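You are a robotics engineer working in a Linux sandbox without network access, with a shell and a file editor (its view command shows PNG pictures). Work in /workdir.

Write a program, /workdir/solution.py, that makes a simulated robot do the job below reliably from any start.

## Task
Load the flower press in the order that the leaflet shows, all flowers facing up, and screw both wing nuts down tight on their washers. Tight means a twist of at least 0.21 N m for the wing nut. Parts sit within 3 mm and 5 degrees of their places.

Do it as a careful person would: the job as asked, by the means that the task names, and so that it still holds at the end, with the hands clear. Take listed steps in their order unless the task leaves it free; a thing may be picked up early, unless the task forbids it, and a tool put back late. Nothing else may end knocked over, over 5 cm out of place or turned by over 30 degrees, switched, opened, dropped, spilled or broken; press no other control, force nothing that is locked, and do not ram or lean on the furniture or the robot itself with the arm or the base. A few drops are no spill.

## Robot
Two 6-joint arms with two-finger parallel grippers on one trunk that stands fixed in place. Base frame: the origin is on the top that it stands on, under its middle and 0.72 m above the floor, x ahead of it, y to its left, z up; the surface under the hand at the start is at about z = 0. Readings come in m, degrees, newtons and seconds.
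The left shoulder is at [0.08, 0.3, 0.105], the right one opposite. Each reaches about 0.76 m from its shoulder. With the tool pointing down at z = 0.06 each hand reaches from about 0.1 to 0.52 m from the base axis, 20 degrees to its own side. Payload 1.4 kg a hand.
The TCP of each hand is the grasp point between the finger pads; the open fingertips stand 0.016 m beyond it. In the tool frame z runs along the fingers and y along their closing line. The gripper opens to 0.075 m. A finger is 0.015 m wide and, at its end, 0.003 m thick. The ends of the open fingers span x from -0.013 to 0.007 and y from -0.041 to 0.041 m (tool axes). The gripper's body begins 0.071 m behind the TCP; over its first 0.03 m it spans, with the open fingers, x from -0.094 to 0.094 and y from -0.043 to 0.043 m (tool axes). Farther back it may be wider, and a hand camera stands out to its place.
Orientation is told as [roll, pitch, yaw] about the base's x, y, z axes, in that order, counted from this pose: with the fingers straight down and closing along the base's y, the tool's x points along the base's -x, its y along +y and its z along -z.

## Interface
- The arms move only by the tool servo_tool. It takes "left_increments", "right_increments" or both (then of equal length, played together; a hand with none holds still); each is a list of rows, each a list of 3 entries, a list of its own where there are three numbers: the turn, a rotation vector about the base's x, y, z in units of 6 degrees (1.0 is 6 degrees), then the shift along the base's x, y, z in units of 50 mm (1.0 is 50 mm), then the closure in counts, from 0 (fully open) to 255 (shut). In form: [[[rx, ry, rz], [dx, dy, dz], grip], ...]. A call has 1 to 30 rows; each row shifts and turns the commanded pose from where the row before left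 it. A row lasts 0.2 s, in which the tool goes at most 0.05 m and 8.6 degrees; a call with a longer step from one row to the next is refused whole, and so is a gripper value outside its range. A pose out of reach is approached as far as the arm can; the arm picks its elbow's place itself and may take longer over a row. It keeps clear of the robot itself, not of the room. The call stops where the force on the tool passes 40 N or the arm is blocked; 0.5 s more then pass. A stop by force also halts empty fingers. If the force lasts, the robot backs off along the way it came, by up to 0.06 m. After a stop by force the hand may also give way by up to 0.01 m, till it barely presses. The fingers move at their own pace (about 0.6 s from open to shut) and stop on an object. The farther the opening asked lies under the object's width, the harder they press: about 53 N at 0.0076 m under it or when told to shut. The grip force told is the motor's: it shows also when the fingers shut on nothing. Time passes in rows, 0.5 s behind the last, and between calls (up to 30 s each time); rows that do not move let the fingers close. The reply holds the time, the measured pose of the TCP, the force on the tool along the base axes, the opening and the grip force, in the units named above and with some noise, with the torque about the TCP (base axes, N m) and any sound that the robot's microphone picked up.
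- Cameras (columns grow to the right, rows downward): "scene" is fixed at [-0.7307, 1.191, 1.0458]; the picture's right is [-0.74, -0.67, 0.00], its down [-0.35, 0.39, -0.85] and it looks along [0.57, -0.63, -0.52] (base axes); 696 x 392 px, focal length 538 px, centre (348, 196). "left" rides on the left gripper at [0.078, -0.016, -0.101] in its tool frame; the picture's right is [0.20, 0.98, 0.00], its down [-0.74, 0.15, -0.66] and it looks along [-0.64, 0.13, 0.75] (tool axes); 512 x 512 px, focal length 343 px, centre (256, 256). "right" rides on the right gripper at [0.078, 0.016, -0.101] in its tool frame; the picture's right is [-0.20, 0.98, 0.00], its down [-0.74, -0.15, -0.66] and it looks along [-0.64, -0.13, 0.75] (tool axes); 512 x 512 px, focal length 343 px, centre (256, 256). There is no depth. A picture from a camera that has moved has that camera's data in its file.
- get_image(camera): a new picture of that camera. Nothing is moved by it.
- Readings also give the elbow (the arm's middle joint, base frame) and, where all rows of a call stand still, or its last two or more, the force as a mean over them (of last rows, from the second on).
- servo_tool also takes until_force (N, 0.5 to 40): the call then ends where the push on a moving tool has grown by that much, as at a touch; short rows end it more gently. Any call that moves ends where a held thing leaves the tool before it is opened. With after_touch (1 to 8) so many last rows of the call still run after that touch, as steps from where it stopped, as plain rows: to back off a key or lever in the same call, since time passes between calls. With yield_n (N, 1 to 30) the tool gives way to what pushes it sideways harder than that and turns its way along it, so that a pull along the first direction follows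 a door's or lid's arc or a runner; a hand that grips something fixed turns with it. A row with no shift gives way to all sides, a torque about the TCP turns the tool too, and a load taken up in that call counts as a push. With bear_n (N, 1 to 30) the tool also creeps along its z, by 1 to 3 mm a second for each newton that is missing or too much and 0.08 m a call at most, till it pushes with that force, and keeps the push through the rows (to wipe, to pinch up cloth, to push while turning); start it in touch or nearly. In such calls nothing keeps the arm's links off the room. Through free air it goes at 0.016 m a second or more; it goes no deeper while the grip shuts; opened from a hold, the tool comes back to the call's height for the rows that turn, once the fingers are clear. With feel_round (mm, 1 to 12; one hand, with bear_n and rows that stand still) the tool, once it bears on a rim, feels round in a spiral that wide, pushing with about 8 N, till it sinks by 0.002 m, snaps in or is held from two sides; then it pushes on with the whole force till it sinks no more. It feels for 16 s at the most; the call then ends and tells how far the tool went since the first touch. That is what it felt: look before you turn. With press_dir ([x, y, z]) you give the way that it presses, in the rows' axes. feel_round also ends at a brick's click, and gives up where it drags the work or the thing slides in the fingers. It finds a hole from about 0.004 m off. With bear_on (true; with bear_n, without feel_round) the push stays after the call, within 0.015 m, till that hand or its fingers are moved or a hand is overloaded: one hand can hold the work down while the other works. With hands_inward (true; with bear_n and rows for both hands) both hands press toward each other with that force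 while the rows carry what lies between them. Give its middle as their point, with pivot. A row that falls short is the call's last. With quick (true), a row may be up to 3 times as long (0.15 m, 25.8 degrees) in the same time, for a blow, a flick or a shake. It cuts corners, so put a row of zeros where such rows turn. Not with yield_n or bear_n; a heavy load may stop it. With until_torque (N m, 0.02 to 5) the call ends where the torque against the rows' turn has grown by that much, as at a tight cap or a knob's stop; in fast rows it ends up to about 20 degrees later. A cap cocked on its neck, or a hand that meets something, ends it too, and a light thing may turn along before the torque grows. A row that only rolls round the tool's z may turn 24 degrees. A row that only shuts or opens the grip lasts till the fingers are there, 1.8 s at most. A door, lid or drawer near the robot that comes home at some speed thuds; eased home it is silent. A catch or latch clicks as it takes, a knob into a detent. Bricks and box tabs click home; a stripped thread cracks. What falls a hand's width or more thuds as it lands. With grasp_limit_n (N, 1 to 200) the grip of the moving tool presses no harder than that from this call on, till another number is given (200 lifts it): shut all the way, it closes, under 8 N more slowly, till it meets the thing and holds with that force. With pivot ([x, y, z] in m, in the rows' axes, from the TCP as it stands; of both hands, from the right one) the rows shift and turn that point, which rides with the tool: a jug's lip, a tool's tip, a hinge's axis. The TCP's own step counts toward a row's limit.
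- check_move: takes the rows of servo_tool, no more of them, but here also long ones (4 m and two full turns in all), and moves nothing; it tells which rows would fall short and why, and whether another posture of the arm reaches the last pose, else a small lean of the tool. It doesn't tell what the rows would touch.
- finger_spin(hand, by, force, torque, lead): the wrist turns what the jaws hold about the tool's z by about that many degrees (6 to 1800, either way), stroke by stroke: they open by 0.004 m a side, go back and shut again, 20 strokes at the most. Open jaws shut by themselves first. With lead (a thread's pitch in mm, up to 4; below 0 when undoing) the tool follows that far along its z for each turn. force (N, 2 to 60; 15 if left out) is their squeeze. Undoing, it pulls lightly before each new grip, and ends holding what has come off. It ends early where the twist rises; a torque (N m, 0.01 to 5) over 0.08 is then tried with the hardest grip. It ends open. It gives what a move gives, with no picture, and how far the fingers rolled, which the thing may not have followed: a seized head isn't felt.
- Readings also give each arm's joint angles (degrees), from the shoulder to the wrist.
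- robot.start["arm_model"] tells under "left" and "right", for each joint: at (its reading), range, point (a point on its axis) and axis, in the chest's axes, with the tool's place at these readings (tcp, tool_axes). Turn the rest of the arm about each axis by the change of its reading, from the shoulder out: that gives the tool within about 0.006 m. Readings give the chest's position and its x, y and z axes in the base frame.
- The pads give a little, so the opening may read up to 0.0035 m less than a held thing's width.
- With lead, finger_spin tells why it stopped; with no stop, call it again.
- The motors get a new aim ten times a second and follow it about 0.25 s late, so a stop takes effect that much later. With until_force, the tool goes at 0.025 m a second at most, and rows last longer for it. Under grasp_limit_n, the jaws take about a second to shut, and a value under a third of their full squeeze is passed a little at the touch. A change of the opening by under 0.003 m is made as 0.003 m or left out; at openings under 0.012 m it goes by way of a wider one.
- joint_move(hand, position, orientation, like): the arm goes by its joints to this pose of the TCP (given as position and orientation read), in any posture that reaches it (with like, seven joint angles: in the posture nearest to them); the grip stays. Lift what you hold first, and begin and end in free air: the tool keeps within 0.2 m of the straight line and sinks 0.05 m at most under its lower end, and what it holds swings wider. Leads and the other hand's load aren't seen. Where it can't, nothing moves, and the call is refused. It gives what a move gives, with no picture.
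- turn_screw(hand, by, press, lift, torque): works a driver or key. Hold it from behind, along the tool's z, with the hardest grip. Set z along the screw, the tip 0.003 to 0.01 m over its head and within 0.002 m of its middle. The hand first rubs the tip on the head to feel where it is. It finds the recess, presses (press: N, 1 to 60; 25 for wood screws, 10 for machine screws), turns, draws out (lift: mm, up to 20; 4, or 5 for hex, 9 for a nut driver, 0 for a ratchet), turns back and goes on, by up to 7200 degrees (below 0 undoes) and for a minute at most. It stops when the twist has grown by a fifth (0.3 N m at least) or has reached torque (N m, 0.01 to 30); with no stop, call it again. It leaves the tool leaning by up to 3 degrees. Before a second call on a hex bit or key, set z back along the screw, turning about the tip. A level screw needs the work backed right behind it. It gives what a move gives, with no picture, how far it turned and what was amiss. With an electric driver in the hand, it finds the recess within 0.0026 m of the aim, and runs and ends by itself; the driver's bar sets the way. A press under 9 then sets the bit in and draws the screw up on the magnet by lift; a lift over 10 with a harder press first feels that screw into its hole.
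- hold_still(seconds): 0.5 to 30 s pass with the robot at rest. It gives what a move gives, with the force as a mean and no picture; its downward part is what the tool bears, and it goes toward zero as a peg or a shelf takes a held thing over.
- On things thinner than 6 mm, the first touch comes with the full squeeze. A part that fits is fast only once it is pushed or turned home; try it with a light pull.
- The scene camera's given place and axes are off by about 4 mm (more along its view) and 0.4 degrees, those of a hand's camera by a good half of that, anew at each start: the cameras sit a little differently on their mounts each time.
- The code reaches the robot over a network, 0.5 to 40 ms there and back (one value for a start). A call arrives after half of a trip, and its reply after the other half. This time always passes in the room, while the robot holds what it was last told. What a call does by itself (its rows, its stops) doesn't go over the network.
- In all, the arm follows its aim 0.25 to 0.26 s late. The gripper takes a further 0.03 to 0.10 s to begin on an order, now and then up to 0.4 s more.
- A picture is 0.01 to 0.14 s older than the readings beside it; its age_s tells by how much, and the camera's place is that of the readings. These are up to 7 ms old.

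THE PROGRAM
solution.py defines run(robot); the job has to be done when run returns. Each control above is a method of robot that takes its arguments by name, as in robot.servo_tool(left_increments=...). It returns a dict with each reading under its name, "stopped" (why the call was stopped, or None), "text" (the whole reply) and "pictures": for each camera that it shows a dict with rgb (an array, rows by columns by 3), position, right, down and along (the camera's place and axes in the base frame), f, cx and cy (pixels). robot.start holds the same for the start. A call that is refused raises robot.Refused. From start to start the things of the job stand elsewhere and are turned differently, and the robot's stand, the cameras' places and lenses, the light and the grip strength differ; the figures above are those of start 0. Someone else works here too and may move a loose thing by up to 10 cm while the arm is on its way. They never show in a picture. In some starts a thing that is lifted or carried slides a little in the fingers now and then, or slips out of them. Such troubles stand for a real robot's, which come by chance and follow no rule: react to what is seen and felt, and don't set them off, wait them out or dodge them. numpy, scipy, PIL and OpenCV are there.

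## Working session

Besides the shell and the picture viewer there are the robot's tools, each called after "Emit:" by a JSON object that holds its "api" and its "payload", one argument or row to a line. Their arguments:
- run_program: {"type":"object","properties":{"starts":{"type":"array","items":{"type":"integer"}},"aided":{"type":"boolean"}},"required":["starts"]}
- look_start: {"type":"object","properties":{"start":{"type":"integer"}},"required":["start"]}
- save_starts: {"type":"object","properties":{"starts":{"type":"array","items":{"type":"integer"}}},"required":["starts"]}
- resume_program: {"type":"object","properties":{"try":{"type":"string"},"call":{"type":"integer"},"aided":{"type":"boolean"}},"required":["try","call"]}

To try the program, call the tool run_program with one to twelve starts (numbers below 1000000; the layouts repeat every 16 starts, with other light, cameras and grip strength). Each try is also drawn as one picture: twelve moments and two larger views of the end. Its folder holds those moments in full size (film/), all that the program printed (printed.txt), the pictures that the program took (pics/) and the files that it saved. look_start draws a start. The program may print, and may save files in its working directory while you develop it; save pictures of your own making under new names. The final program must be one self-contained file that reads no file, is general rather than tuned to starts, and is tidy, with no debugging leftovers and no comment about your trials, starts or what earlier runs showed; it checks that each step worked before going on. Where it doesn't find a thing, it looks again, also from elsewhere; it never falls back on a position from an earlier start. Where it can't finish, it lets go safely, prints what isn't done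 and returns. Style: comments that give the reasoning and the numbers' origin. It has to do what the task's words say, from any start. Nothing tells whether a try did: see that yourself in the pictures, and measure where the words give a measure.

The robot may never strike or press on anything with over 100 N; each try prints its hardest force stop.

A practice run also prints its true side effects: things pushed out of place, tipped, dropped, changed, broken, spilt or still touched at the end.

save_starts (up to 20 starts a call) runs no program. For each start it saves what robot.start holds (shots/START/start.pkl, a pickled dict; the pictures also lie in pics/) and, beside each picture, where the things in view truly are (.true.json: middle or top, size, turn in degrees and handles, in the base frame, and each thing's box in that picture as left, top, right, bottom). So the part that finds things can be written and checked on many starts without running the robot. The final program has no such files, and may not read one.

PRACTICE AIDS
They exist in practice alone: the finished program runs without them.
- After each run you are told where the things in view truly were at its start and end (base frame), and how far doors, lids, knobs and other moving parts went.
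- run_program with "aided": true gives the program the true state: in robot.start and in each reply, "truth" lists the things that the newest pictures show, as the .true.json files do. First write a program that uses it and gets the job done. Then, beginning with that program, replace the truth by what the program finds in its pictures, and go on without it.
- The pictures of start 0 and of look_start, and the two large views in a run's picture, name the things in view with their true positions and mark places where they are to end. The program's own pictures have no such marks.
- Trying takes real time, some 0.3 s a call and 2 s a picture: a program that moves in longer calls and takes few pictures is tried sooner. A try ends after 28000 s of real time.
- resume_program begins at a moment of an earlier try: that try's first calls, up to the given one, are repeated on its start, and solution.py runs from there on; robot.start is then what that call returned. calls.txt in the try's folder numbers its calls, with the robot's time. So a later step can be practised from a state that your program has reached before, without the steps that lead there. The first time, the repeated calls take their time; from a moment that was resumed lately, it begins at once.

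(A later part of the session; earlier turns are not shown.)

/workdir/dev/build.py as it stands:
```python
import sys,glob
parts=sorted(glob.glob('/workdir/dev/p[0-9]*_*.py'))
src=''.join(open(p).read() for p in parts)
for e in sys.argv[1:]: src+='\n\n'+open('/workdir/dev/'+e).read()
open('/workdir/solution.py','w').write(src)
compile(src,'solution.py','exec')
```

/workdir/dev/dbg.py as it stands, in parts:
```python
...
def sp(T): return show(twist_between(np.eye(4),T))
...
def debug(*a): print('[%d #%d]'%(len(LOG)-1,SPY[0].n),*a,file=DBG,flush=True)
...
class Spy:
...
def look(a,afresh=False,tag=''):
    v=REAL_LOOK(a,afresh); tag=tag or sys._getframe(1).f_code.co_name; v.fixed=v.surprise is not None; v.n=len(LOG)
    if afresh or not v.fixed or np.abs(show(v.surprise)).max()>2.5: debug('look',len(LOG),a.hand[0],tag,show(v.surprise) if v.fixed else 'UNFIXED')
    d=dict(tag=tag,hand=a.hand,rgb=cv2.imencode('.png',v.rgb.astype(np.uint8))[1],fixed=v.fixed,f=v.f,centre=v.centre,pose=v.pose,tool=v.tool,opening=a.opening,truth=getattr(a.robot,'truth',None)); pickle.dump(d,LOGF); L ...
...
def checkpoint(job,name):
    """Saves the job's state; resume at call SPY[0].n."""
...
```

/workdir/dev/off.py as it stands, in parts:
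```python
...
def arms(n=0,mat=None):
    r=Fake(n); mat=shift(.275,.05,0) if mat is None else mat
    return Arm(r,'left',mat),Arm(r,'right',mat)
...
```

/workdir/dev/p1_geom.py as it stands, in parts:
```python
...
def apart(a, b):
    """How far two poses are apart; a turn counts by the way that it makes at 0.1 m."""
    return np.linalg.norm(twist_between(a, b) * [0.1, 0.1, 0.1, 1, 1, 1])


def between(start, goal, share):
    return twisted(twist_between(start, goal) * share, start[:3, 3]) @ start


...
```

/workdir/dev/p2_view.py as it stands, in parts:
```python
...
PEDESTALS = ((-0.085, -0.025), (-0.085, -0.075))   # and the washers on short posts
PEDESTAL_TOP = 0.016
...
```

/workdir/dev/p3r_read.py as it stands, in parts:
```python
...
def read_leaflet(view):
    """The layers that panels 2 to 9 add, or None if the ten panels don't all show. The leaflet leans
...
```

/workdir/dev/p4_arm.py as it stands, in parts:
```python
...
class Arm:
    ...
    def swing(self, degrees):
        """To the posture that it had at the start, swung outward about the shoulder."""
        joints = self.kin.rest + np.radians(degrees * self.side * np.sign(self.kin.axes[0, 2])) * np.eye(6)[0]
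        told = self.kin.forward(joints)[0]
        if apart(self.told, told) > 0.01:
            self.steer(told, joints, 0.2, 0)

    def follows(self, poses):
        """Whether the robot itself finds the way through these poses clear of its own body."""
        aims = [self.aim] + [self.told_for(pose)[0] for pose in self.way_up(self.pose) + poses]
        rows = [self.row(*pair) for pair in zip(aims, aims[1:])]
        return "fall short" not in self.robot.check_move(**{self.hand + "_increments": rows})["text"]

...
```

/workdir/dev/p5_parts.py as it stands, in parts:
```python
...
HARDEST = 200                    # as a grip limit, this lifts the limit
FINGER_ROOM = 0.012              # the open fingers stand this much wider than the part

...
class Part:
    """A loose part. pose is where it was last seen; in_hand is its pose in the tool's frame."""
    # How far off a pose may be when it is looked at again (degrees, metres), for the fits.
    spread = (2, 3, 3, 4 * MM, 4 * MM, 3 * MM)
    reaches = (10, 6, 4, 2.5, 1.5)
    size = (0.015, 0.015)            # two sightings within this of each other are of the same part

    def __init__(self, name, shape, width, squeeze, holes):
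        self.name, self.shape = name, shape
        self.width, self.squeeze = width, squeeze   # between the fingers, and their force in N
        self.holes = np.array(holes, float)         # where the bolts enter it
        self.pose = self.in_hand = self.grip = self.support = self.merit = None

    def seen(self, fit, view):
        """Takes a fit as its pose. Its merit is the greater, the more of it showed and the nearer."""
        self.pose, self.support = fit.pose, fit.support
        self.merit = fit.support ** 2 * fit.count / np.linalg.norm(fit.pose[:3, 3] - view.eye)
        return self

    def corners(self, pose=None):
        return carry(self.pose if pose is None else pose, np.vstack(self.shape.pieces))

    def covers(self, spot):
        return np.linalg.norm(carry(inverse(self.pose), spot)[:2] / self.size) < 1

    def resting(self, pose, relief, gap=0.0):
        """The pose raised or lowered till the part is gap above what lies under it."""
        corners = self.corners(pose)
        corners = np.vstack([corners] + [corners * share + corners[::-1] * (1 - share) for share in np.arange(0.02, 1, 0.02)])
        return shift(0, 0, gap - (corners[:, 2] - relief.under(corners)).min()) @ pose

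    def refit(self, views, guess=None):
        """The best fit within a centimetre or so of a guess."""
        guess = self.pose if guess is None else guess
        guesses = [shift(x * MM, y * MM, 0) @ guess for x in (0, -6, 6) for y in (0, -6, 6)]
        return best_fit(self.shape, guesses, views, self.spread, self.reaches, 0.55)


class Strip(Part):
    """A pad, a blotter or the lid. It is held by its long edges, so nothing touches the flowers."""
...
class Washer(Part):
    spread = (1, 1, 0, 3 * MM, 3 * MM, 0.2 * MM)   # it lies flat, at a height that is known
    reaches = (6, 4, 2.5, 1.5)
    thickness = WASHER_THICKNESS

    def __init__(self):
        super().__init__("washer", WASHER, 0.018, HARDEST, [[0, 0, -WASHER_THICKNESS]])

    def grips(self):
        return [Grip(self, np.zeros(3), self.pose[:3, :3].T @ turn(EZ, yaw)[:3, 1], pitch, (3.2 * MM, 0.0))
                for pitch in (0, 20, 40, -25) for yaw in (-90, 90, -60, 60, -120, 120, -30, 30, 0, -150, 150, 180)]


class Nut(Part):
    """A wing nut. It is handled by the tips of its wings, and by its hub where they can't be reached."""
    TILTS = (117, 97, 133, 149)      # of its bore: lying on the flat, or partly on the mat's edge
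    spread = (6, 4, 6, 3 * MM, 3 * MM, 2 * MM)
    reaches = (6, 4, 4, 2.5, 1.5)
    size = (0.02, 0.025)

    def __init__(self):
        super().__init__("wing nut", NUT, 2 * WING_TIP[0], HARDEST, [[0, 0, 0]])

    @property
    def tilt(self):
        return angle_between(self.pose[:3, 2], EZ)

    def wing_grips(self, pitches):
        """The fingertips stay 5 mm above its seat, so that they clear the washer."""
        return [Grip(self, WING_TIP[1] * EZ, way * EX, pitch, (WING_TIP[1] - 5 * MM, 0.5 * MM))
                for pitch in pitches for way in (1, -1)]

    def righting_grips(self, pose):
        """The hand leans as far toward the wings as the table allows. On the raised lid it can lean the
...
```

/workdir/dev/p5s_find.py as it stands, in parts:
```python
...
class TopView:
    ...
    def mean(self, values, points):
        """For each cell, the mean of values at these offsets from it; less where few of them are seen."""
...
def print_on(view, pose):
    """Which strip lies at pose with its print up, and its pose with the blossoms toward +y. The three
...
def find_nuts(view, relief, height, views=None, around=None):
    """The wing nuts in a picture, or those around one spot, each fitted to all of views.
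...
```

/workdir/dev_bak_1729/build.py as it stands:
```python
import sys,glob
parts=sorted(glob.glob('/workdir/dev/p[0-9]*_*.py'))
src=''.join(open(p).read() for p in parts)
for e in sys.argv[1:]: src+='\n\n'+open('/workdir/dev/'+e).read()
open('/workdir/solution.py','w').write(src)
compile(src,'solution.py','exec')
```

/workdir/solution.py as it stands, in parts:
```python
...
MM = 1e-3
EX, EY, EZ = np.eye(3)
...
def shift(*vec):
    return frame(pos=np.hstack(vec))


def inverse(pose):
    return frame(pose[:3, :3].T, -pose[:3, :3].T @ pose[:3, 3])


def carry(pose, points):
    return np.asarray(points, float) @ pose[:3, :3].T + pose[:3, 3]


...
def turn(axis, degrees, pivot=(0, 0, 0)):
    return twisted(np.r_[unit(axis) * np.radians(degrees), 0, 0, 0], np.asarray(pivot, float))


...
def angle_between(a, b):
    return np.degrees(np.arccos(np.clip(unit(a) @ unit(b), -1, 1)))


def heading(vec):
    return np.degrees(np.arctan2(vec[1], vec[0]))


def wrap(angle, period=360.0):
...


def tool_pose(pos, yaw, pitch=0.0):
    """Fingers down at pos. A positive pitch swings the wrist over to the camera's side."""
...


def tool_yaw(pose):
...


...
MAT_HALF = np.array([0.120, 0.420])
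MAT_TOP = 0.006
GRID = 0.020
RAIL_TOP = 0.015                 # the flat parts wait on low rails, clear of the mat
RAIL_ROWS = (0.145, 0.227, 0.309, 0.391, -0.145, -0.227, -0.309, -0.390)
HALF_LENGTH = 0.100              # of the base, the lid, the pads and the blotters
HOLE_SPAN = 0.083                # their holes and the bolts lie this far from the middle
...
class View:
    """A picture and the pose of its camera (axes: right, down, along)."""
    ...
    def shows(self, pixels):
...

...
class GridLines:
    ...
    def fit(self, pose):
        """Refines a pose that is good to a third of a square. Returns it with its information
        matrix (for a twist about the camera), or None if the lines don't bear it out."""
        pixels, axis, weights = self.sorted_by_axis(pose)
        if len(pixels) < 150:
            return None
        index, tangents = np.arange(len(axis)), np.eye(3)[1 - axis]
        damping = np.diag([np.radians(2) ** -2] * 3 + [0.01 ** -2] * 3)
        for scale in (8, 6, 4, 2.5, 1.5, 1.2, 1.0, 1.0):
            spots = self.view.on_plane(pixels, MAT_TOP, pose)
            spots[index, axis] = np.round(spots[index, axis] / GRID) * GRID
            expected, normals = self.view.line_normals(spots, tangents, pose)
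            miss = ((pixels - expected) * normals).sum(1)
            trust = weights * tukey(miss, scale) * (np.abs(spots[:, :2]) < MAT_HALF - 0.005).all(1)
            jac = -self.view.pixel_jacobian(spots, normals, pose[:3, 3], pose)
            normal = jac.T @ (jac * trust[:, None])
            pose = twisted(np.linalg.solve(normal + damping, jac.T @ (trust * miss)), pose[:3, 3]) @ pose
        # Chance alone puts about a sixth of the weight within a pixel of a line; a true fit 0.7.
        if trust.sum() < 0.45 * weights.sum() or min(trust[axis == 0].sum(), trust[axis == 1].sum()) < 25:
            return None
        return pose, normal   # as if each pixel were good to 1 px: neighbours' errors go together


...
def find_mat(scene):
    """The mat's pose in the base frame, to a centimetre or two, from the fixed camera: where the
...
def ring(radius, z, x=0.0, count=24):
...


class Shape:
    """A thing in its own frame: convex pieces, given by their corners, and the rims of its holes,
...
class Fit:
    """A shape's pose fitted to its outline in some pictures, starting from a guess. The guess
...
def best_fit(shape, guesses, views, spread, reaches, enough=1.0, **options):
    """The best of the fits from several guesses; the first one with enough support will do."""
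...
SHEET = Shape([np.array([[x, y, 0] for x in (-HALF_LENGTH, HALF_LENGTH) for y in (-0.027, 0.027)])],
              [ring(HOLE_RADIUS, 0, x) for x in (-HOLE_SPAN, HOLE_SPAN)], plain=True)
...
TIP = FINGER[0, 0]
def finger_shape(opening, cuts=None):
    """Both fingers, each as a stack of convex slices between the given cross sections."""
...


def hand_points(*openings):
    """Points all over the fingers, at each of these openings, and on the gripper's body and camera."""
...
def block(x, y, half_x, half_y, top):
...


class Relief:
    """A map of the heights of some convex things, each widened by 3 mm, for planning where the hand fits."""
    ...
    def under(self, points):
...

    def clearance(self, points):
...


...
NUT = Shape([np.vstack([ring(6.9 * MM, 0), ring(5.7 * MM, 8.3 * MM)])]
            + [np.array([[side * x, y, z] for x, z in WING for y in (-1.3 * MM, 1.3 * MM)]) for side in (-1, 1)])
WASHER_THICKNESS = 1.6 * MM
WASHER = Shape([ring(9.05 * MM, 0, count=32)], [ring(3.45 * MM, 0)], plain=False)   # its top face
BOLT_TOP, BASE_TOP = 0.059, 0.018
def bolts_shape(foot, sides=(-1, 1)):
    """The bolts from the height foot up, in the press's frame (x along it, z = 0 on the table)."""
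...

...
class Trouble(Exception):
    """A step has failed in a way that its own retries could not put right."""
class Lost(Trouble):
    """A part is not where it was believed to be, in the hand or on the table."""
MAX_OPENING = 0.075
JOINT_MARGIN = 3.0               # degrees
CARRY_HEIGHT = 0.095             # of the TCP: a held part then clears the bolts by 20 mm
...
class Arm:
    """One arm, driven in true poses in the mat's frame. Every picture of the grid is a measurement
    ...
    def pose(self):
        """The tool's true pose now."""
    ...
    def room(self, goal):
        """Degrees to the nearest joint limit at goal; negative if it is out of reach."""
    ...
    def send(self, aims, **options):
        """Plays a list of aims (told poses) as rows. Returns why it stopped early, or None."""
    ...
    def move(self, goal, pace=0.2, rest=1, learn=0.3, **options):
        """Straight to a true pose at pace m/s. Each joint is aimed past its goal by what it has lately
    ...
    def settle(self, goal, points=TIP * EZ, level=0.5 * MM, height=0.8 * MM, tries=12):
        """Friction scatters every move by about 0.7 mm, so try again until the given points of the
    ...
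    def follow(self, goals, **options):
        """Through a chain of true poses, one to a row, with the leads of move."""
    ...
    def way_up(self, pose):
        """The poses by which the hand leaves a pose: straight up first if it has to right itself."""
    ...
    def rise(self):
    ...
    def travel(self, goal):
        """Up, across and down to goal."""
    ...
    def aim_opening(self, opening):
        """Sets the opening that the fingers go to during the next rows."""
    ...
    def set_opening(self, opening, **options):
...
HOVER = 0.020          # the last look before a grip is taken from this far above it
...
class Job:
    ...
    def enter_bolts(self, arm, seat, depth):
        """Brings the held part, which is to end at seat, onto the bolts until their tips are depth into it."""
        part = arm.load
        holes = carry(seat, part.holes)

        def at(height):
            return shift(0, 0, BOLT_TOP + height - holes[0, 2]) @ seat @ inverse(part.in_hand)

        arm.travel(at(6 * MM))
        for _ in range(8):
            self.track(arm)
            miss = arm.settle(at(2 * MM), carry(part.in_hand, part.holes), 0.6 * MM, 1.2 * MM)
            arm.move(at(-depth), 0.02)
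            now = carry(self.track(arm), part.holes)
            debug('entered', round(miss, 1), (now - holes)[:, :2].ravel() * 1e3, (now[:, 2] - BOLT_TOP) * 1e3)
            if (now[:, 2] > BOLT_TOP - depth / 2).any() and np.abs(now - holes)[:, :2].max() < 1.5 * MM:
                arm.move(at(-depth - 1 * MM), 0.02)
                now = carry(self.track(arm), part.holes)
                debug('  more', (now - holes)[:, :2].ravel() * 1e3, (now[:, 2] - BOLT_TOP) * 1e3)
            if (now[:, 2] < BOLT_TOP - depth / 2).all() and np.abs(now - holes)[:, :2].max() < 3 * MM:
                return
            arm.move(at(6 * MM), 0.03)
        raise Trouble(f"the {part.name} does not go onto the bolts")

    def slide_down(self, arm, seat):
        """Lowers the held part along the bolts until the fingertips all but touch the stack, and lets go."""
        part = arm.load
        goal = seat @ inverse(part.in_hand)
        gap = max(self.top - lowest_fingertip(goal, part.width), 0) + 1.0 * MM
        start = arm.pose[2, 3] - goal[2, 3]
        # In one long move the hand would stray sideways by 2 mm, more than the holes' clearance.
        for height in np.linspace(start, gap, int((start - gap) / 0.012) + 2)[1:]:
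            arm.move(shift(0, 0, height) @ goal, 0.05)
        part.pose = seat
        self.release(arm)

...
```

```bash
cd /workdir/dev && cat > p6_job.py <<'EOF'


# ---------------------------------------------------------------------------
# The workplace: what is where, and taking and laying down any part
# ---------------------------------------------------------------------------

# Where an arm first looks at the mat: x, y, z, yaw and pitch for the left one, mirrored for the right.
# The postures differ widely, so that each joint's error shows, and together they cover the arm's racks.
TOUR = ((-0.04, 0.10, 0.12, -45, 10), (-0.05, 0.20, 0.13, -5, 10), (-0.06, 0.33, 0.13, -10, 10),
        (-0.04, 0.27, 0.11, -60, 10), (-0.07, 0.24, 0.11, 25, 15), (0.00, 0.14, 0.11, -95, 10),
        (-0.04, 0.15, 0.10, -130, 0), (-0.02, 0.38, 0.11, -40, 20))
STRIPS = {"pad": 4, "pink": 1, "yellow": 1, "purple": 1, "lid": 1}


class Workplace:
    def __init__(self, robot):
        mat = find_mat(View(robot.start["pictures"]["scene"]))
        if mat is None:
            mat = find_mat(View(robot.get_image(camera="scene")["pictures"]["scene"]))
        if mat is None:
            raise Trouble("the mat with the press does not show")
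        self.arms = [Arm(robot, hand, mat) for hand in ("left", "right")]
        # The arm on the press's side does all the work there. The other one hands things on to it.
        self.main, self.helper = self.arms[::1 if mat[1, 3] >= 0 else -1]
        self.active = None
        self.press = turn(EZ, -90 * self.main.side)   # x along it, away from the main arm
        self.top = BASE_TOP          # of the stack
        self.fitted = []             # the washers and nuts that are on the bolts
        self.loose = []              # the parts that lie about, as far as they are known
        self.left = dict(STRIPS, **{"washer": 2, "wing nut": 2})   # how many are still to be fitted
        self.hint = np.zeros(3)      # where a part was last lost
        self.mistaken = []           # spots where a closer look found nothing

    # -- room ----------------------------------------------------------------

    def use(self, arm):
        """Only one arm works at a time. The other waits, swung outward."""
        if arm is not self.active:
            self.park(self.arms[arm is self.arms[0]])
            self.active = arm
        return arm

    @staticmethod
    def park(arm):
        if arm.fixes:
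            arm.rise()
        arm.swing(45)

    def relief(self, without=None, loose=True):
        """What stands on the table. The raised table with the leaflet begins right behind the mat."""
        things = [block(0, 0, *MAT_HALF, MAT_TOP), block(MAT_HALF[0] + 0.3, 0, 0.3, 0.7, 1.0)]
        things += [block(x, y, 0.003, 0.023, RAIL_TOP) for x in (-0.055, 0.055) for y in RAIL_ROWS]
        things += [ring(5 * MM, PEDESTAL_TOP) + [x, y, 0] for x, y in PEDESTALS]
        things += [carry(self.press, points) for points in (
            block(0, 0, 0.106, 0.034, BASE_TOP), block(0, 0, HALF_LENGTH, 0.028, self.top),
            ring(3 * MM, BOLT_TOP, -HOLE_SPAN), ring(3 * MM, BOLT_TOP, HOLE_SPAN))]
        # The robot's own mast, in three steps, and the feet of its arms.
        own = [ring(0.050, 0.045), ring(0.042, 0.09), ring(0.025, 1.0)]
        own += [points for arm in self.arms for points in (
            ring(0.045, 0.15) + arm.kin.points[0] * [1, 1, 0], block(*arm.kin.points[0, :2], 0.04, 0.1, 0.005))]
        things += [carry(self.main.to_mat, points) for points in own]
        return Relief(things + [part.corners() for part in self.fitted + self.loose * loose if part is not without])

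    def can_go(self, arm, tool, hand, relief):
        """Whether the hand gets down to a pose: clear of its joints' ends, of things and of the robot."""
        if arm.room(tool) < JOINT_MARGIN:
            return False
        way = arm.way_up(tool)[::-1] + [tool]
        passed = [between(a, b, share) for a, b in zip(way, way[1:]) for share in (0, 0.25, 0.5, 0.75, 1)]
        return (min(relief.clearance(pose, hand) for pose in passed) > -0.1 * MM
                and min(arm.room(pose) for pose in way) > JOINT_MARGIN and self.use(arm).follows(way))

    # -- looking -------------------------------------------------------------

    def calibrate(self, arm):
        """Looks at the mat from several postures, until the arm's model has twice foretold where the
        grid would show to a third of a square. Returns the pictures."""
        views, foretold, relief = [], 0, self.relief()
        self.use(arm)
        for x, y, z, yaw, pitch in TOUR * 2:
            if foretold >= 2 and len(views) >= 6:
                break
            goal = tool_pose((x, y * arm.side, z), yaw * arm.side, pitch)
            if self.can_go(arm, goal, OPEN_HAND, relief):
                arm.move(goal)
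                view = arm.look(afresh=foretold < 2)
                if view.surprise is not None:
                    foretold += len(arm.fixes) > 2 and np.linalg.norm(view.surprise[3:]) < GRID / 3
                    views.append(view)
        if foretold < 2:
            raise Trouble(f"the {arm.hand} camera does not find its place over the mat")
        return views

    def look_at(self, spot, unlike=(), height=CARRY_HEIGHT + 5 * MM, arms=None):
        """A picture of a spot from as near as may be, not from the side of the pictures in unlike."""
        relief = self.relief()
        for arm in arms or sorted(self.arms, key=lambda arm: np.linalg.norm(
                carry(arm.to_mat, arm.kin.points[0]) - spot) - 0.1 * (arm is self.active)):
            options = []
            for yaw in range(-180, 180, 30):
                # The spot shows above the fingers or, if need be, off to one side or between them.
                for right, down, cost in ((0, -0.42, 0), (-0.37, -0.4, 70), (0.37, -0.4, 70), (0, -0.12, 110)):
                    tool = tool_pose((0, 0, height), yaw, 10)
                    camera = tool @ arm.camera
                    ray = camera[:3, :3] @ [right, down, 1]
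                    tool = shift((spot - camera[:3, 3] - ray * (spot[2] - camera[2, 3]) / ray[2])) @ tool
                    if all(angle_between(ray * [1, 1, 0], (spot - view.eye) * [1, 1, 0]) > 55 for view in unlike):
                        options.append((cost + abs(wrap(yaw - tool_yaw(arm.pose))) / 2, tool))
            for _, tool in sorted(options, key=lambda option: option[0]):
                if self.can_go(arm, tool, OPEN_HAND, relief):
                    arm.aim_opening(MAX_OPENING)
                    arm.travel(tool)
                    return arm.look()
        return None

    def on_press(self, part):
        """Whether a sighting is of something that has been fitted, or of the press's own base."""
        if isinstance(part, Strip):
            return np.abs(carry(inverse(self.press), part.pose[:3, 3])[:2]).max() < 0.012 and (
                part.pose[2, 3] < self.top + 8 * MM)
        return any(other.name == part.name and other.covers(part.pose[:3, 3]) for other in self.fitted)

    def note(self, view, name, heights):
        """Adds what a picture shows of one kind of part to what is known. The better sighting counts."""
        finder = {"washer": find_washers, "wing nut": find_nuts}.get(name, find_strips)
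        relief = self.relief(loose=False)
        for part in (part for height in heights for part in finder(view, relief, height)):
            same = [other for other in self.loose if type(other) is type(part)
                    and (other.covers(part.pose[:3, 3]) or other.name == part.name and STRIPS.get(part.name) == 1)]
            debug('note', part.name, sp(part.pose), round(part.support, 2), round(part.merit), len(same), self.on_press(part))
            if self.left[part.name] and not self.on_press(part) and all(part.merit > other.merit for other in same):
                self.loose = [other for other in self.loose if other not in same] + [part]

    def known(self, name):
        """The loose parts of a name: the likeliest first, then those nearest to the press."""
        def doubt(part):
            return 2 * sum(part.covers(spot) for spot in self.mistaken) + (part.support < 0.5)

        return sorted((part for part in self.loose if part.name == name),
                      key=lambda part: (doubt(part), np.linalg.norm(part.pose[:2, 3] - self.hint[:2])))

    def find(self, name):
        """A loose part of this name. Unless all of them are known, the table is searched, outward from
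        where a part was last lost, and a second time from other sides."""
        def enough():
            return sum(not any(part.covers(spot) for spot in self.mistaken)
                       for part in self.known(name)) >= self.left[name]

        xs = (-0.03, -0.16) if name in STRIPS else (-0.11, -0.21, 0.04)
        spots = [np.array([x, y, 0.01]) for x in xs for y in np.arange(-0.45, 0.46, 0.15)]
        spots = [self.hint * [1, 1, 0] + 0.01 * EZ] + sorted(spots, key=lambda spot: np.linalg.norm(spot - self.hint))
        earlier = {}
        for again in (False, True):
            for k, spot in enumerate(spots):
                if enough() or again and self.known(name) and k > 5:
                    break
                view = self.look_at(spot, earlier.get(k, ()), 0.125 if name in STRIPS else 0.105)
                if view is not None:
                    earlier[k] = [view]
                    # What fell near the press may lie on top of it.
                    self.note(view, name, [0.014] + [self.top + 4 * MM] * (np.linalg.norm(spot) < 0.2 and self.top > 0.025))
        if not self.known(name):
            raise Trouble(f"no {name} is to be found")
        return self.known(name)[0]

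    def forget(self, part):
        self.loose = [other for other in self.loose if other is not part]
        self.hint = part.pose[:3, 3]

    def measure_press(self, view):
        """The base has a millimetre or two of play in its cradle, so the bolts are measured again and again."""
        sides = [side for side in (-1, 1) if not any(
            isinstance(part, Nut) and part.covers(self.bolt(side)) for part in self.fitted)]
        foot = self.top + 2 * MM * bool(self.fitted) + MM
        if sides:
            fit = Fit(bolts_shape(foot, sides), self.press, [view], [0, 0, 0.5, 1.5 * MM, 1.5 * MM, 0], (4, 3, 2, 1.5),
                      ignore=lambda points, pixels, view: ~view.shows(pixels) | (points[:, 2] < foot + 0.5 * MM))
            debug('press', sp(fit.pose), round(fit.support, 2))
            if fit.support > 0.4:
                self.press = fit.pose

    def bolt(self, side):
        return carry(self.press, [side * HOLE_SPAN, 0, 0])

    def press_view(self):
        """A picture along the press, with both bolts in it."""
        arm = self.use(self.main)
        arm.travel(self.press @ tool_pose((-0.045, 0, 0.1), 0, 10))
        return arm.look()

    # -- taking and laying down ----------------------------------------------

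    def choose(self, arm, part, grips):
        """The first of these grips that the arm can make, or None."""
        relief = self.relief(without=part)
        for grip in grips:
            tool = grip.tool(relief)
            if tool is not None and self.can_go(arm, tool, grip.hand, relief):
                debug('grip', arm.hand, part.name, grip.exact, grip.pitch, round(tool_yaw(tool)), tool[:3, 3] * 1e3, round(arm.room(tool)))
                return grip
        return None

    def pick(self, arm, grip):
        """Grips a part and lifts it. A last look from just above it shows whether it still lies there."""
        part, relief = grip.part, self.relief(without=grip.part)
        self.use(arm).aim_opening(grip.opening)
        goal = grip.tool(relief)
        for _ in range(3):
            arm.travel(shift(0, 0, HOVER) @ goal)
            view = arm.look()
            fit = part.refit([view])
            debug('hover', part.name, sp(fit.pose), round(fit.support, 2))
            if fit.support < 0.4 or isinstance(part, Strip) and print_on(view, fit.pose)[0] not in (None, part.name):
                raise Lost(part, "is no longer where it was")
            part.pose, before = fit.pose, goal
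            goal = grip.tool(relief)
            if goal is None:
                raise Trouble(f"there is no room for the fingers beside the {part.name}")
            if apart(before, goal) < 8 * MM:
                break
        arm.move(goal, 0.05)
        arm.settle(goal, level=1.2 * MM, height=0.6 * MM, tries=5)
        arm.set_opening(0, grasp_limit_n=part.squeeze)
        debug('closed', sp(inverse(goal) @ arm.pose), arm.opening, arm.squeeze)
        if not (arm.holds and grip.widths[0] < arm.opening < grip.widths[1]):
            arm.set_opening(grip.opening)
            raise Lost(part, f"was missed by the {arm.hand} hand")
        part.in_hand = inverse(arm.pose) @ part.pose
        if grip.exact:
            # While it still rests on something, its height is known, and so its place in the hand shows best.
            view = arm.look()
            fit = Fit(part.shape, part.pose, [view], [0.5, 0.5, part.spread[2], 2 * MM, 2 * MM, 0.3 * MM], part.reaches)
            debug('gripped', sp(inverse(part.pose) @ fit.pose), round(fit.support, 2), sp(inverse(view.tool) @ fit.pose))
            part.in_hand = inverse(view.tool) @ fit.pose
        arm.load, part.grip = part, grip
        self.forget(part)
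        arm.rise()

    def track(self, arm, needed=True):
        """Measures afresh how the part lies in the hand, since it may have slid. Returns its true pose."""
        part, view = arm.load, arm.look()
        guess = view.tool @ part.in_hand
        fit = Fit(part.shape, guess, [view], [0.3] * 3 + [0.2 * MM] * 3, (2.5, 1.5))
        # What slips mostly turns about the line between the fingertips.
        pivot, line = carry(view.tool, (TIP - 4 * MM) * EZ), view.tool[:3, 1]
        guesses = [shift(z * MM * view.tool[:3, 2] + x * MM * view.tool[:3, 0]) @ turn(line, tilt, pivot) @ guess
                   for tilt in (0, -4, 4, -9, 9, -15, 15) for x, z in ((0, 0), (0, 3), (-5, 0), (5, 0))]
        loose = best_fit(part.shape, guesses, [view], part.slip, (8, 6, 4, 2.5, 1.5), 0.52)
        debug('track', sp(loose.pose), 'slip', sp(inverse(guess) @ loose.pose), round(loose.support, 2), round(fit.support, 2))
        if loose.support > fit.support + 0.05:
            fit = loose
        if fit.support > 0.33:
            part.in_hand = inverse(view.tool) @ fit.pose
        elif needed:
            raise Trouble(f"the {part.name} does not show in the {arm.hand} hand")
        return view.tool @ part.in_hand

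    def release(self, arm):
        part, arm.load = arm.load, None
        arm.set_opening(part.grip.opening)
        arm.rise()

    def first_place(self, arm, part, in_hand, places, relief):
        """The first of these poses of a part to which the arm can bring it, or None."""
        return next((place for place in places
                     if self.can_go(arm, place @ inverse(in_hand), part.grip.hand, relief)), None)

    def lay(self, arm, place):
        """Sets the held part down at a pose."""
        part = arm.load
        arm.travel(shift(0, 0, HOVER) @ place @ inverse(part.in_hand))
        if part.grip.exact:
            self.track(arm, needed=False)
        goal = place @ inverse(part.in_hand)
        goal = shift(0, 0, max(0, -self.relief().clearance(goal, part.grip.hand))) @ goal
        arm.move(shift(0, 0, 4 * MM) @ goal, 0.05)
        arm.move(goal, 0.03)
        arm.settle(goal, level=2 * MM, height=0.8 * MM, tries=3)
        part.pose = place
        self.loose.append(part)
        self.hint = place[:3, 3]
        self.release(arm)

    def free_places(self, part, pose):
        """Poses in which a part that lay at pose could be laid down, the nearest to the press first:
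        level on an empty rack for a strip, else as it lay, turned any way, on a bare part of the mat."""
        relief = self.relief()
        if isinstance(part, Strip):
            way = turn(EZ, 180 * (pose[0, 0] < 0))
            places = [shift(0, row, RAIL_TOP + part.thickness) @ way for row in sorted(RAIL_ROWS, key=abs)]
            return [shift(0, 0, MM) @ place for place in places
                    if part.resting(place, relief)[2, 3] < place[2, 3] + MM]
        spots = [(x, y * self.main.side) for x, y in (
            (-0.078, 0.055), (0, 0.186), (-0.09, 0.186), (0, -0.186), (-0.09, -0.186), (0, 0.268), (0, -0.268))]
        return [part.resting(shift(*spot, 0) @ turn(EZ, yaw) @ shift(-pose[:3, 3]) @ pose, relief, MM)
                for spot in spots if relief.under(ring(0.022, 0) + [*spot, 0]).max() < MAT_TOP + MM
                and relief.under(np.array(spot)) < MAT_TOP + MM for yaw in sorted(range(-180, 180, 30), key=abs)]

    def move_part(self, arm, part, suits):
        """Has an arm lay a part down at a free place that suits. Returns whether it found a way to."""
        grip = self.choose(arm, part, part.grips())
        if grip is None:
            return False
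        relief, part.grip = self.relief(without=part), grip
        place = self.first_place(arm, part, inverse(grip.tool(relief)) @ part.pose,
                                 filter(suits, self.free_places(part, part.pose)), relief)
        if place is None:
            return False
        debug('move to', sp(place))
        self.pick(arm, grip)
        self.lay(arm, place)
        return True

    def suits_main(self, part, grips):
        """A test of a place: whether the main arm could take the part from there by one of grips(place)."""
        relief = self.relief(without=part)

        def suits(place):
            tools = (grip.tool(relief, place) for grip in grips(place))
            return any(tool is not None and min(self.main.room(pose) for pose in self.main.way_up(tool) + [tool])
                       > 2 * JOINT_MARGIN for tool in tools)
        return suits

    def take(self, part):
        """Takes a strip or a washer with the main arm. If it can't get at it, the other arm brings it nearer."""
        grips = part.grips()
        usual = grips[:len(grips) // 2]
        grip = self.choose(self.main, part, usual)
        if grip is None:
            suits = self.suits_main(part, lambda place: usual)
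            if not self.move_part(self.helper, part, suits):
                # The only racks that both arms reach may be taken by strips that are needed later.
                nearest = sorted((other for other in self.loose if isinstance(other, Strip)
                                  and other.pose[1, 3] * self.main.side < 0), key=lambda other: abs(other.pose[1, 3]))
                if nearest and nearest[0] is not part and self.move_part(
                        self.main, nearest[0], lambda place: place[1, 3] * self.main.side > 0):
                    self.move_part(self.helper, part, suits)
            grip = self.choose(self.main, part, part.grips())
        if grip is None:
            raise Lost(part, "lies where neither hand gets at it")
        self.pick(self.main, grip)

    def recover(self, trouble):
        """After a failed step: nothing in the hands, and the working arm up and out of the way."""
        print(f"Trying again: {trouble}.")
        debug('RECOVER', trouble)
        if isinstance(trouble, Lost):
            self.forget(trouble.part)
        arm = self.active
        try:
            arm.rise()
            if arm.load:
                part = arm.load
                lying = arm.pose @ part.in_hand
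                place = self.first_place(arm, part, part.in_hand, self.free_places(part, lying), self.relief())
                if place is None:
                    raise Trouble(f"there is no place for the {part.name}")
                self.lay(arm, place)
        except Lost as lost:
            self.recover(lost)
EOF
cat > p7_press.py <<'EOF'


# ---------------------------------------------------------------------------
# The job
# ---------------------------------------------------------------------------

TRIES = 6                        # of each step
# From where the leaflet is read, in the base frame: x, y, z, yaw and pitch for the left arm.
READING = ((0.30, 0.25, 0.39, -30, 62), (0.30, 0.25, 0.39, -48, 62), (0.25, 0.25, 0.35, -15, 70),
           (0.25, 0.20, 0.35, -35, 70))

# The job asks for 0.21 N m. Up to 0.47 the fingers stay on the wings and the thread takes no harm.
TIGHT = 0.36
SQUEEZE_PER_TWIST = 40           # N per N m: the wings pry the fingers apart, which tells the twist a second time
FORK = 0.015                     # the fingers' opening beside the hub, which is 13.8 mm across
FORK_LAG = 33                    # degrees that they then turn before their edges meet the wings
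PITCH = 1 * MM                   # of the thread


class Job(Workplace):
    def persist(self, what, step, done):
        """Repeats a step until a look shows that it has worked."""
        for _ in range(TRIES):
            try:
                step()
            except Trouble as trouble:
                self.recover(trouble)
            if done():
                debug('DONE', what, self.main.reply['time_s'])
                return
        raise Trouble(f"{what} has failed {TRIES} times")

    def survey(self):
        for arm in (self.helper, self.main):
            for view in self.calibrate(arm):
                self.note(view, "pad", [RAIL_TOP + 3 * MM])
        view = self.press_view()
        base = Fit(SHEET, shift(0, 0, BASE_TOP) @ self.press, [view], (0, 0, 1, 2 * MM, 2 * MM, 0), (8, 6, 4, 2.5))
        self.press = shift(0, 0, -BASE_TOP) @ base.pose
        self.measure_press(view)

    def read_order(self):
        """The layers as the leaflet shows them, from the bottom up."""
        for arm in (self.main, self.helper):
            self.use(arm).rise()
            arm.swing(0)
            order = None
            for x, y, z, yaw, pitch in READING:
                goal = arm.to_mat @ tool_pose((x, y * arm.side, z), yaw * arm.side, pitch)
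                if order is None and arm.room(goal) > JOINT_MARGIN:
                    arm.move(goal)
                    order = read_leaflet(arm.look())
            arm.swing(0)
            if order:
                return order
        raise Trouble("the leaflet can't be read")

    # -- strips and washers --------------------------------------------------

    def seat_of(self, part, side, yaw):
        """Where a held washer or nut is to end, turned as it is with the hand at this yaw."""
        below = self.top + WASHER_THICKNESS
        return shift(self.bolt(side)[:2], below) @ turn(EZ, heading((tool_pose(np.zeros(3), yaw) @ part.in_hand)[:3, 0]))

    def enter_bolts(self, seat, depth):
        """Brings the held part, which is to end at seat, onto the bolts until their tips are depth into it."""
        arm, part = self.main, self.main.load
        holes = carry(seat, part.holes)

        def at(height):
            return shift(0, 0, BOLT_TOP + height - holes[0, 2]) @ seat @ inverse(part.in_hand)

        def entered():
            now = carry(self.track(arm), part.holes)
            debug('entered', (now - holes)[:, :2].ravel() * 1e3, (now[:, 2] - BOLT_TOP) * 1e3)
            return np.abs(now - holes)[:, :2].max(), now[:, 2].max() < BOLT_TOP - depth / 2

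        arm.travel(at(8 * MM))
        for _ in range(6):
            self.track(arm)
            arm.settle(at(2 * MM), carry(part.in_hand, part.holes), 0.6 * MM, 1.2 * MM)
            arm.move(at(-depth), 0.02)
            aside, deep = entered()
            if aside < 1.5 * MM and not deep:
                arm.move(at(-depth - MM), 0.02)
                aside, deep = entered()
            if aside < 3 * MM and deep:
                return
            arm.move(at(6 * MM), 0.03)
        raise Trouble(f"the {part.name} does not go onto the bolts")

    def slide_down(self, seat):
        """Lowers the held part along the bolts until the fingertips all but touch the stack, and lets go."""
        arm, part = self.main, self.main.load
        goal = seat @ inverse(part.in_hand)
        lowest = carry(goal, np.vstack(finger_shape(part.width, [(0, 2)]).pieces))[:, 2].min()
        gap, start = max(self.top - lowest, 0) + MM, arm.pose[2, 3] - goal[2, 3]
        # In one long move the hand would stray sideways by 2 mm, more than the holes' clearance.
        for height in np.linspace(start, gap, max(int((start - gap) / 0.012), 0) + 2)[1:]:
            arm.move(shift(0, 0, height) @ goal, 0.05)
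        self.release(arm)

    def add_layer(self, name):
        model = Strip(name)

        def seat():
            return shift(0, 0, self.top + model.thickness) @ self.press

        def step():
            strip = self.find(name)
            self.take(strip)
            if strip.in_hand[1, 1] < 0:   # it could only be taken the other way round
                strip.in_hand = strip.in_hand @ turn(EZ, 180)
            self.enter_bolts(seat(), 4.5 * MM)
            self.slide_down(seat())

        def done():
            view = self.press_view()
            fit = Fit(model.shape, seat(), [view], [0.5, 0.5, 1, MM, MM, MM], (4, 2.5, 1.5))
            off = carry(fit.pose, model.holes) - carry(seat(), model.holes)
            debug('placed', name, sp(inverse(seat()) @ fit.pose), round(fit.support, 2), print_on(view, fit.pose)[0])
            if fit.support < 0.45 or np.abs(off).max() > 2.5 * MM or print_on(view, fit.pose)[0] != name:
                return False
            self.top += model.thickness
            self.measure_press(view)
            return True

        self.hint = np.zeros(3)
        self.persist(f"laying the {name}", step, done)
        self.left[name] -= 1

    def add_washer(self, side):
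        model = Washer()

        def step():
            washer = self.find("washer")
            self.take(washer)
            seat = self.seat_of(washer, side, heading(self.press[:3, 0]))
            self.enter_bolts(seat, 3.5 * MM)
            self.slide_down(seat)

        def done():
            self.main.aim_opening(0.06)
            view, seat = self.press_view(), shift(self.bolt(side)[:2], self.top + model.thickness)
            fit = Fit(Shape(WASHER.pieces), seat, [view], [1, 1, 0, MM, MM, MM])
            debug('washer', sp(inverse(seat) @ fit.pose), round(fit.support, 2))
            self.measure_press(view)
            model.pose = fit.pose
            return fit.support > 0.45 and apart(seat, fit.pose) < 4 * MM

        self.hint = np.array([-0.11, 0, 0])
        self.persist("putting a washer on", step, done)
        self.fitted.append(model)
        self.left["washer"] -= 1

    # -- wing nuts -----------------------------------------------------------

    def study(self, nut):
        """One picture leaves it open which way a nut lies, so it is looked at from two sides, and a third if need be."""
        spot, views, relief = carry(nut.pose, 8 * MM * EZ), [], self.relief(loose=False)
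        for _ in range(3):
            view = self.look_at(spot, views, CARRY_HEIGHT)
            if view is None:
                break
            views.append(view)
            if len(views) > 1:
                found = [Nut().seen(nut.refit(views), view)]
                found += [other for view in views for other in find_nuts(view, relief, spot[2], views, spot)]
                best = max(found, key=lambda other: other.support)
                debug('study', len(views), [(round(o.tilt), round(o.support, 2)) for o in found], sp(best.pose)[3:], round(heading(best.pose[:3, 0])))
                nut.pose, nut.support = best.pose, best.support
                if best.support > 0.5:
                    break
        if nut.support < 0.45:
            self.mistaken.append(spot)
            raise Lost(nut, "does not show where it was believed to be")

    def set_upright(self, nut):
        """Sets the held nut down on the middle of the lid, on the rim of its seat and as upright as the hand can hold it."""
        arm = self.main
        self.track(arm, needed=False)
        places = []
        for tilt in range(5, 41, 5):
            ring_of = [shift(self.press[:2, 3], self.top + 6.9 * MM * np.sin(np.radians(tilt)) + 0.5 * MM)
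                       @ turn(EZ, yaw) @ turn(EX, tilt * way) for yaw in range(-180, 180, 15)
                       for way in [np.sign(np.cross(nut.in_hand[:3, 2], -EZ) @ nut.in_hand[:3, 0])]]
            places += ring_of
        place = self.first_place(arm, nut, nut.in_hand, places, self.relief())
        if place is None:
            raise Trouble("the wing nut can't be set upright")
        debug('upright at', round(angle_between(place[:3, 2], EZ)), round(tool_yaw(place @ inverse(nut.in_hand))))
        self.lay(arm, place)
        nut.pose = shift(place[:2, 3], self.top) @ turn(EZ, heading(place[:3, 0]))

    def take_nut(self):
        """Ends with a nut upright between the fingers. The nuts lie on their sides, and the hand can't
        lean far enough to take one like that and screw it on, so it is first stood up on the lid."""
        for _ in range(5):
            nut = self.find("wing nut")
            self.study(nut)
            upright = nut.tilt < 20
            if upright:
                nut.pose = shift(nut.pose[:3, 3]) @ turn(EZ, heading(nut.pose[:3, 0]))
                nut.spread = (1, 1, 6, 3 * MM, 3 * MM, 0.3 * MM)
            grip = self.choose(self.main, nut, nut.wing_grips([0]) if upright else nut.righting_grips(nut.pose))
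            if grip is not None:
                self.pick(self.main, grip)
                if upright:
                    return nut
                self.set_upright(nut)
                continue

            def grips(place):
                return nut.wing_grips([0]) if upright else nut.righting_grips(place)

            def flat(place):
                """As it will lie once it is let go."""
                if upright:
                    return place
                lying = shift(carry(place, 8 * MM * EZ)) @ turn(EZ, heading(np.cross(EZ, place[:3, 2]))) @ turn(
                    EX, Nut.TILTS[0]) @ shift(0, 0, -8 * MM)
                return nut.resting(lying, self.relief(loose=False))

            suits = self.suits_main(nut, grips)
            if not any(self.move_part(arm, nut, lambda place: suits(flat(place))) for arm in (self.main, self.helper)):
                self.mistaken.append(nut.pose[:3, 3])
                raise Trouble("a wing nut lies where neither hand gets at it")
        raise Trouble("the wing nut does not come to stand upright")

    def fork(self, side, height, yaw):
        """The hand over a nut whose seat is at height, with the fingers' edges equally far from the bolt."""
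        return tool_pose([*self.bolt(side)[:2], height + 5.5 * MM + TIP], yaw) @ shift(3.3 * MM, 0, 0)

    def stroke_start(self, side):
        """The yaw from which the wrist can turn clockwise by half a turn and 30 degrees more, with the
        camera as far from the raised table as may be."""
        def possible(start):
            return all(self.main.room(self.fork(side, height, start - back)) > JOINT_MARGIN
                       for back in (0, 105, 210) for height in (BOLT_TOP, self.top))

        start = next(filter(possible, sorted(range(0, 210, 4), key=lambda start: abs(start - 105))), None)
        if start is None:
            raise Trouble("the wrist has too little room at the bolt")
        return start

    def stroke(self, poses, start, degrees, **options):
        """Turns clockwise through poses(yaw), 7.4 degrees a row after a gentle first one."""
        turns = np.linspace(min(3.5, degrees / 3), degrees, max(int(np.ceil((degrees - 3.5) / 7.4)) + 1, 3))
        return self.main.follow([poses(start - turned) for turned in [*turns, degrees]], **options)

    def nut_on_bolt(self, side, height, wings, spread):
        """Fits a nut that sits squarely on a bolt. With its axis known, one picture tells its height."""
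        view = self.main.look()
        guesses = [shift(self.bolt(side)[:2], height + up * spread[0]) @ turn(EZ, wings + round_ * spread[1])
                   for up in (0, -1, 1) for round_ in (0, -1, 1)]
        fit = best_fit(NUT, guesses, [view], (0, 0, spread[1], 0.2 * MM, 0.2 * MM, spread[0]), (4, 2.5, 1.5), 0.55)
        debug('on bolt', round(fit.pose[2, 3] * 1e3, 1), round(heading(fit.pose[:3, 0])), round(fit.support, 2), 'expected', round(height * 1e3, 1), round(wrap(wings, 180)))
        return fit

    def start_thread(self, side, start):
        """Sets an upright nut on a bolt's tip and gives it half a turn under a light push.
        Returns its height and the heading of its wings."""
        arm, nut = self.main, self.take_nut()
        # Brass shows poorly against the lid's wood, so its place in the hand is measured over the mat.
        arm.travel(tool_pose((0, 0.16 * arm.side, CARRY_HEIGHT), start))
        self.track(arm)
        seat = self.seat_of(nut, side, start)

        def at(height, yaw=start):
            return (shift(self.bolt(side)[:2], BOLT_TOP + height) @ turn(EZ, yaw - start + heading(seat[:3, 0]))
                    @ inverse(nut.in_hand))

        arm.travel(at(0.012))
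        self.measure_press(arm.look())
        miss = arm.settle(at(1.5 * MM), carry(nut.in_hand, nut.holes), 0.5 * MM, MM)
        # It sinks 1.5 mm onto the tapered tip. The arm is soft: aiming 3 mm lower pushes with 5 to 10 N.
        for height in (-1.5 * MM, -4 * MM):
            arm.move(at(height), 0.02)
        debug('on tip', round(miss, 1), (carry(arm.pose @ nut.in_hand, np.zeros(3)) - self.bolt(side)) * 1e3, arm.force)
        self.stroke(lambda yaw: at(-5.5 * MM, yaw), start, 180)
        debug('turned', (carry(arm.pose @ nut.in_hand, np.zeros(3)) - self.bolt(side)) * 1e3, arm.force, arm.torque)
        arm.move(arm.pose, 0.02)
        wings = heading((arm.pose @ nut.in_hand)[:3, 0])
        arm.load = None
        arm.set_opening(0.048)
        fit = self.nut_on_bolt(side, BOLT_TOP - 2.5 * MM, wings, (1.5 * MM, 5))
        nut.pose = fit.pose
        if fit.support < 0.45 or fit.pose[2, 3] > BOLT_TOP - MM:
            raise Lost(nut, "has not caught the thread")
        return nut

    def twist(self):
        """What the wrist's motors feel about the upright, in N m, friction included."""
        self.main.send([self.main.aim] * 2)
        return self.main.torque[2]

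    def screw_down(self, side, nut, start, strokes=20):
        """Gripping the wing tips, the fingers slip at 0.3 N m. So they straddle the hub like a fork and push
        the wings round with their edges, half a turn at a time, until the twist has risen to TIGHT."""
        arm, seat, frictions = self.main, self.top + WASHER_THICKNESS, self.frictions

        def poses(yaw):
            return self.fork(side, max(nut.pose[2, 3] - PITCH / 4, seat), yaw)

        for _ in range(strokes):
            # Closing 15 degrees short of the wings, the fingers can't press on a nut that is already tight.
            wings = heading(nut.pose[:3, 0])
            yaw = start - (start - (wings - FORK_LAG + 15) + 16) % 180 + 16
            yaw = min(yaw, start)
            arm.aim_opening(0.048)
            arm.travel(poses(yaw)) if apart(shift(0, 0, 0) @ arm.pose, poses(tool_yaw(arm.pose))) > 0.01 else arm.move(poses(yaw))
            fit = self.nut_on_bolt(side, nut.pose[2, 3], wings, (0.7 * MM, 6))
            if fit.support > 0.45:
                nut.pose = fit.pose
            arm.settle(poses(yaw), level=0.8 * MM, tries=3)
            arm.set_opening(FORK, grasp_limit_n=HARDEST)
            if arm.opening > FORK + 3 * MM:
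                raise Trouble("the fingers have closed on a wing")
            first = yaw
            stopped = yaw - (start - 185) > 10 and self.stroke(poses, yaw, yaw - (start - 185), until_torque=0.15)
            felt, yaw = self.twist(), yaw + wrap(tool_yaw(arm.pose) - yaw + 100) - 100
            debug('stroke', round(first), round(yaw), stopped, arm.torque, arm.squeeze, arm.opening, arm.force)
            seated = arm.squeeze > 0.08 * SQUEEZE_PER_TWIST or stopped
            if not seated:
                frictions.append(felt)
            twists = []
            while seated and yaw > start - 208:
                twists.append(felt - np.median(frictions or [0.11]))
                debug('  twist', round(yaw), round(twists[-1], 2), arm.squeeze, arm.opening, (arm.pose[:3, 3] - poses(yaw)[:3, 3]) * 1e3)
                if (np.mean(twists[-2:]) + arm.squeeze / SQUEEZE_PER_TWIST) / 2 > TIGHT:
                    nut.tight = True
                    break
                if arm.opening > FORK + 4.5 * MM:
                    break
                self.stroke(poses, yaw, 4)
                felt, yaw = self.twist(), yaw - 4
            turned = max(wrap(heading(nut.pose[:3, 0]) - FORK_LAG - first + 60, 180) - 60 + first - tool_yaw(arm.pose), 0) % 360
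            nut.pose = shift(0, 0, -PITCH * turned / 360) @ nut.pose @ turn(EZ, -turned)
            nut.pose[2, 3] = max(nut.pose[2, 3], seat)
            arm.set_opening(0.048)
            if nut.tight:
                return
        raise Trouble("the wing nut does not come tight")

    def add_nut(self, side):
        start = self.stroke_start(side)
        debug('start', start)
        self.hint = np.array([-0.11, 0, 0])
        found = []
        self.persist("starting a wing nut", lambda: found.append(self.start_thread(side, start)), lambda: bool(found))
        nut = found[0]
        nut.tight = False
        self.fitted.append(nut)
        self.left["wing nut"] -= 1
        self.persist("screwing a wing nut down", lambda: self.screw_down(side, nut, start), lambda: nut.tight)
        self.main.rise()
        return nut
EOF
python3 - <<'EOF'
s=open('/workdir/dev/p5_parts.py').read()
s=s.replace("FINGER_ROOM = 0.012 ","OPEN_HAND = hand_points(MAX_OPENING)\nFINGER_ROOM = 0.012 ")
s=s.replace("    size = (0.015, 0.015) ","    slip = (3, 4, 3, 3 * MM, 3 * MM, 3 * MM)   # likewise, in the hand\n    size = (0.015, 0.015) ")
s=s.replace("    size = (0.02, 0.025)\n","    slip = (6, 2, 2, 0.5 * MM, 2 * MM, 2 * MM)\n    size = (0.02, 0.025)\n")
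s=s.replace("    thickness = WASHER_THICKNESS\n","    slip = (4, 4, 0, 2 * MM, 2 * MM, MM)\n    thickness = WASHER_THICKNESS\n")
open('/workdir/dev/p5_parts.py','w').write(s)
EOF
cat > e16.py <<'EOF'
def run(robot):
    robot=Spy(robot); job=Job(robot); job.frictions=[]
    try:
        job.survey(); debug('SURVEY',[(p.name,(p.pose[:3,3]*1e3).round().tolist()) for p in job.loose],job.main.reply['time_s'])
        order=job.read_order(); debug('ORDER',order,job.main.reply['time_s']); checkpoint(job,'read')
        for name in order: job.add_layer(name)
        checkpoint(job,'lid')
        for side in(1,-1): job.add_washer(side)
        checkpoint(job,'washers')
    except Trouble as e:
        print('TROUBLE',e,robot.n); debug('TROUBLE',e)
EOF
python3 build.py dbg.py e16.py && python3 -m pyflakes ../solution.py 2>/dev/null | head; grep -n "REAL_PLAY\|def flat" dbg.py | head -3
```

```text
34:def flat(o,depth=0):
57:REAL_PLAY=Arm.play_rows; MOVF=open('moves.pkl','wb')
60:    try: return REAL_PLAY(a,aims,**o)
```

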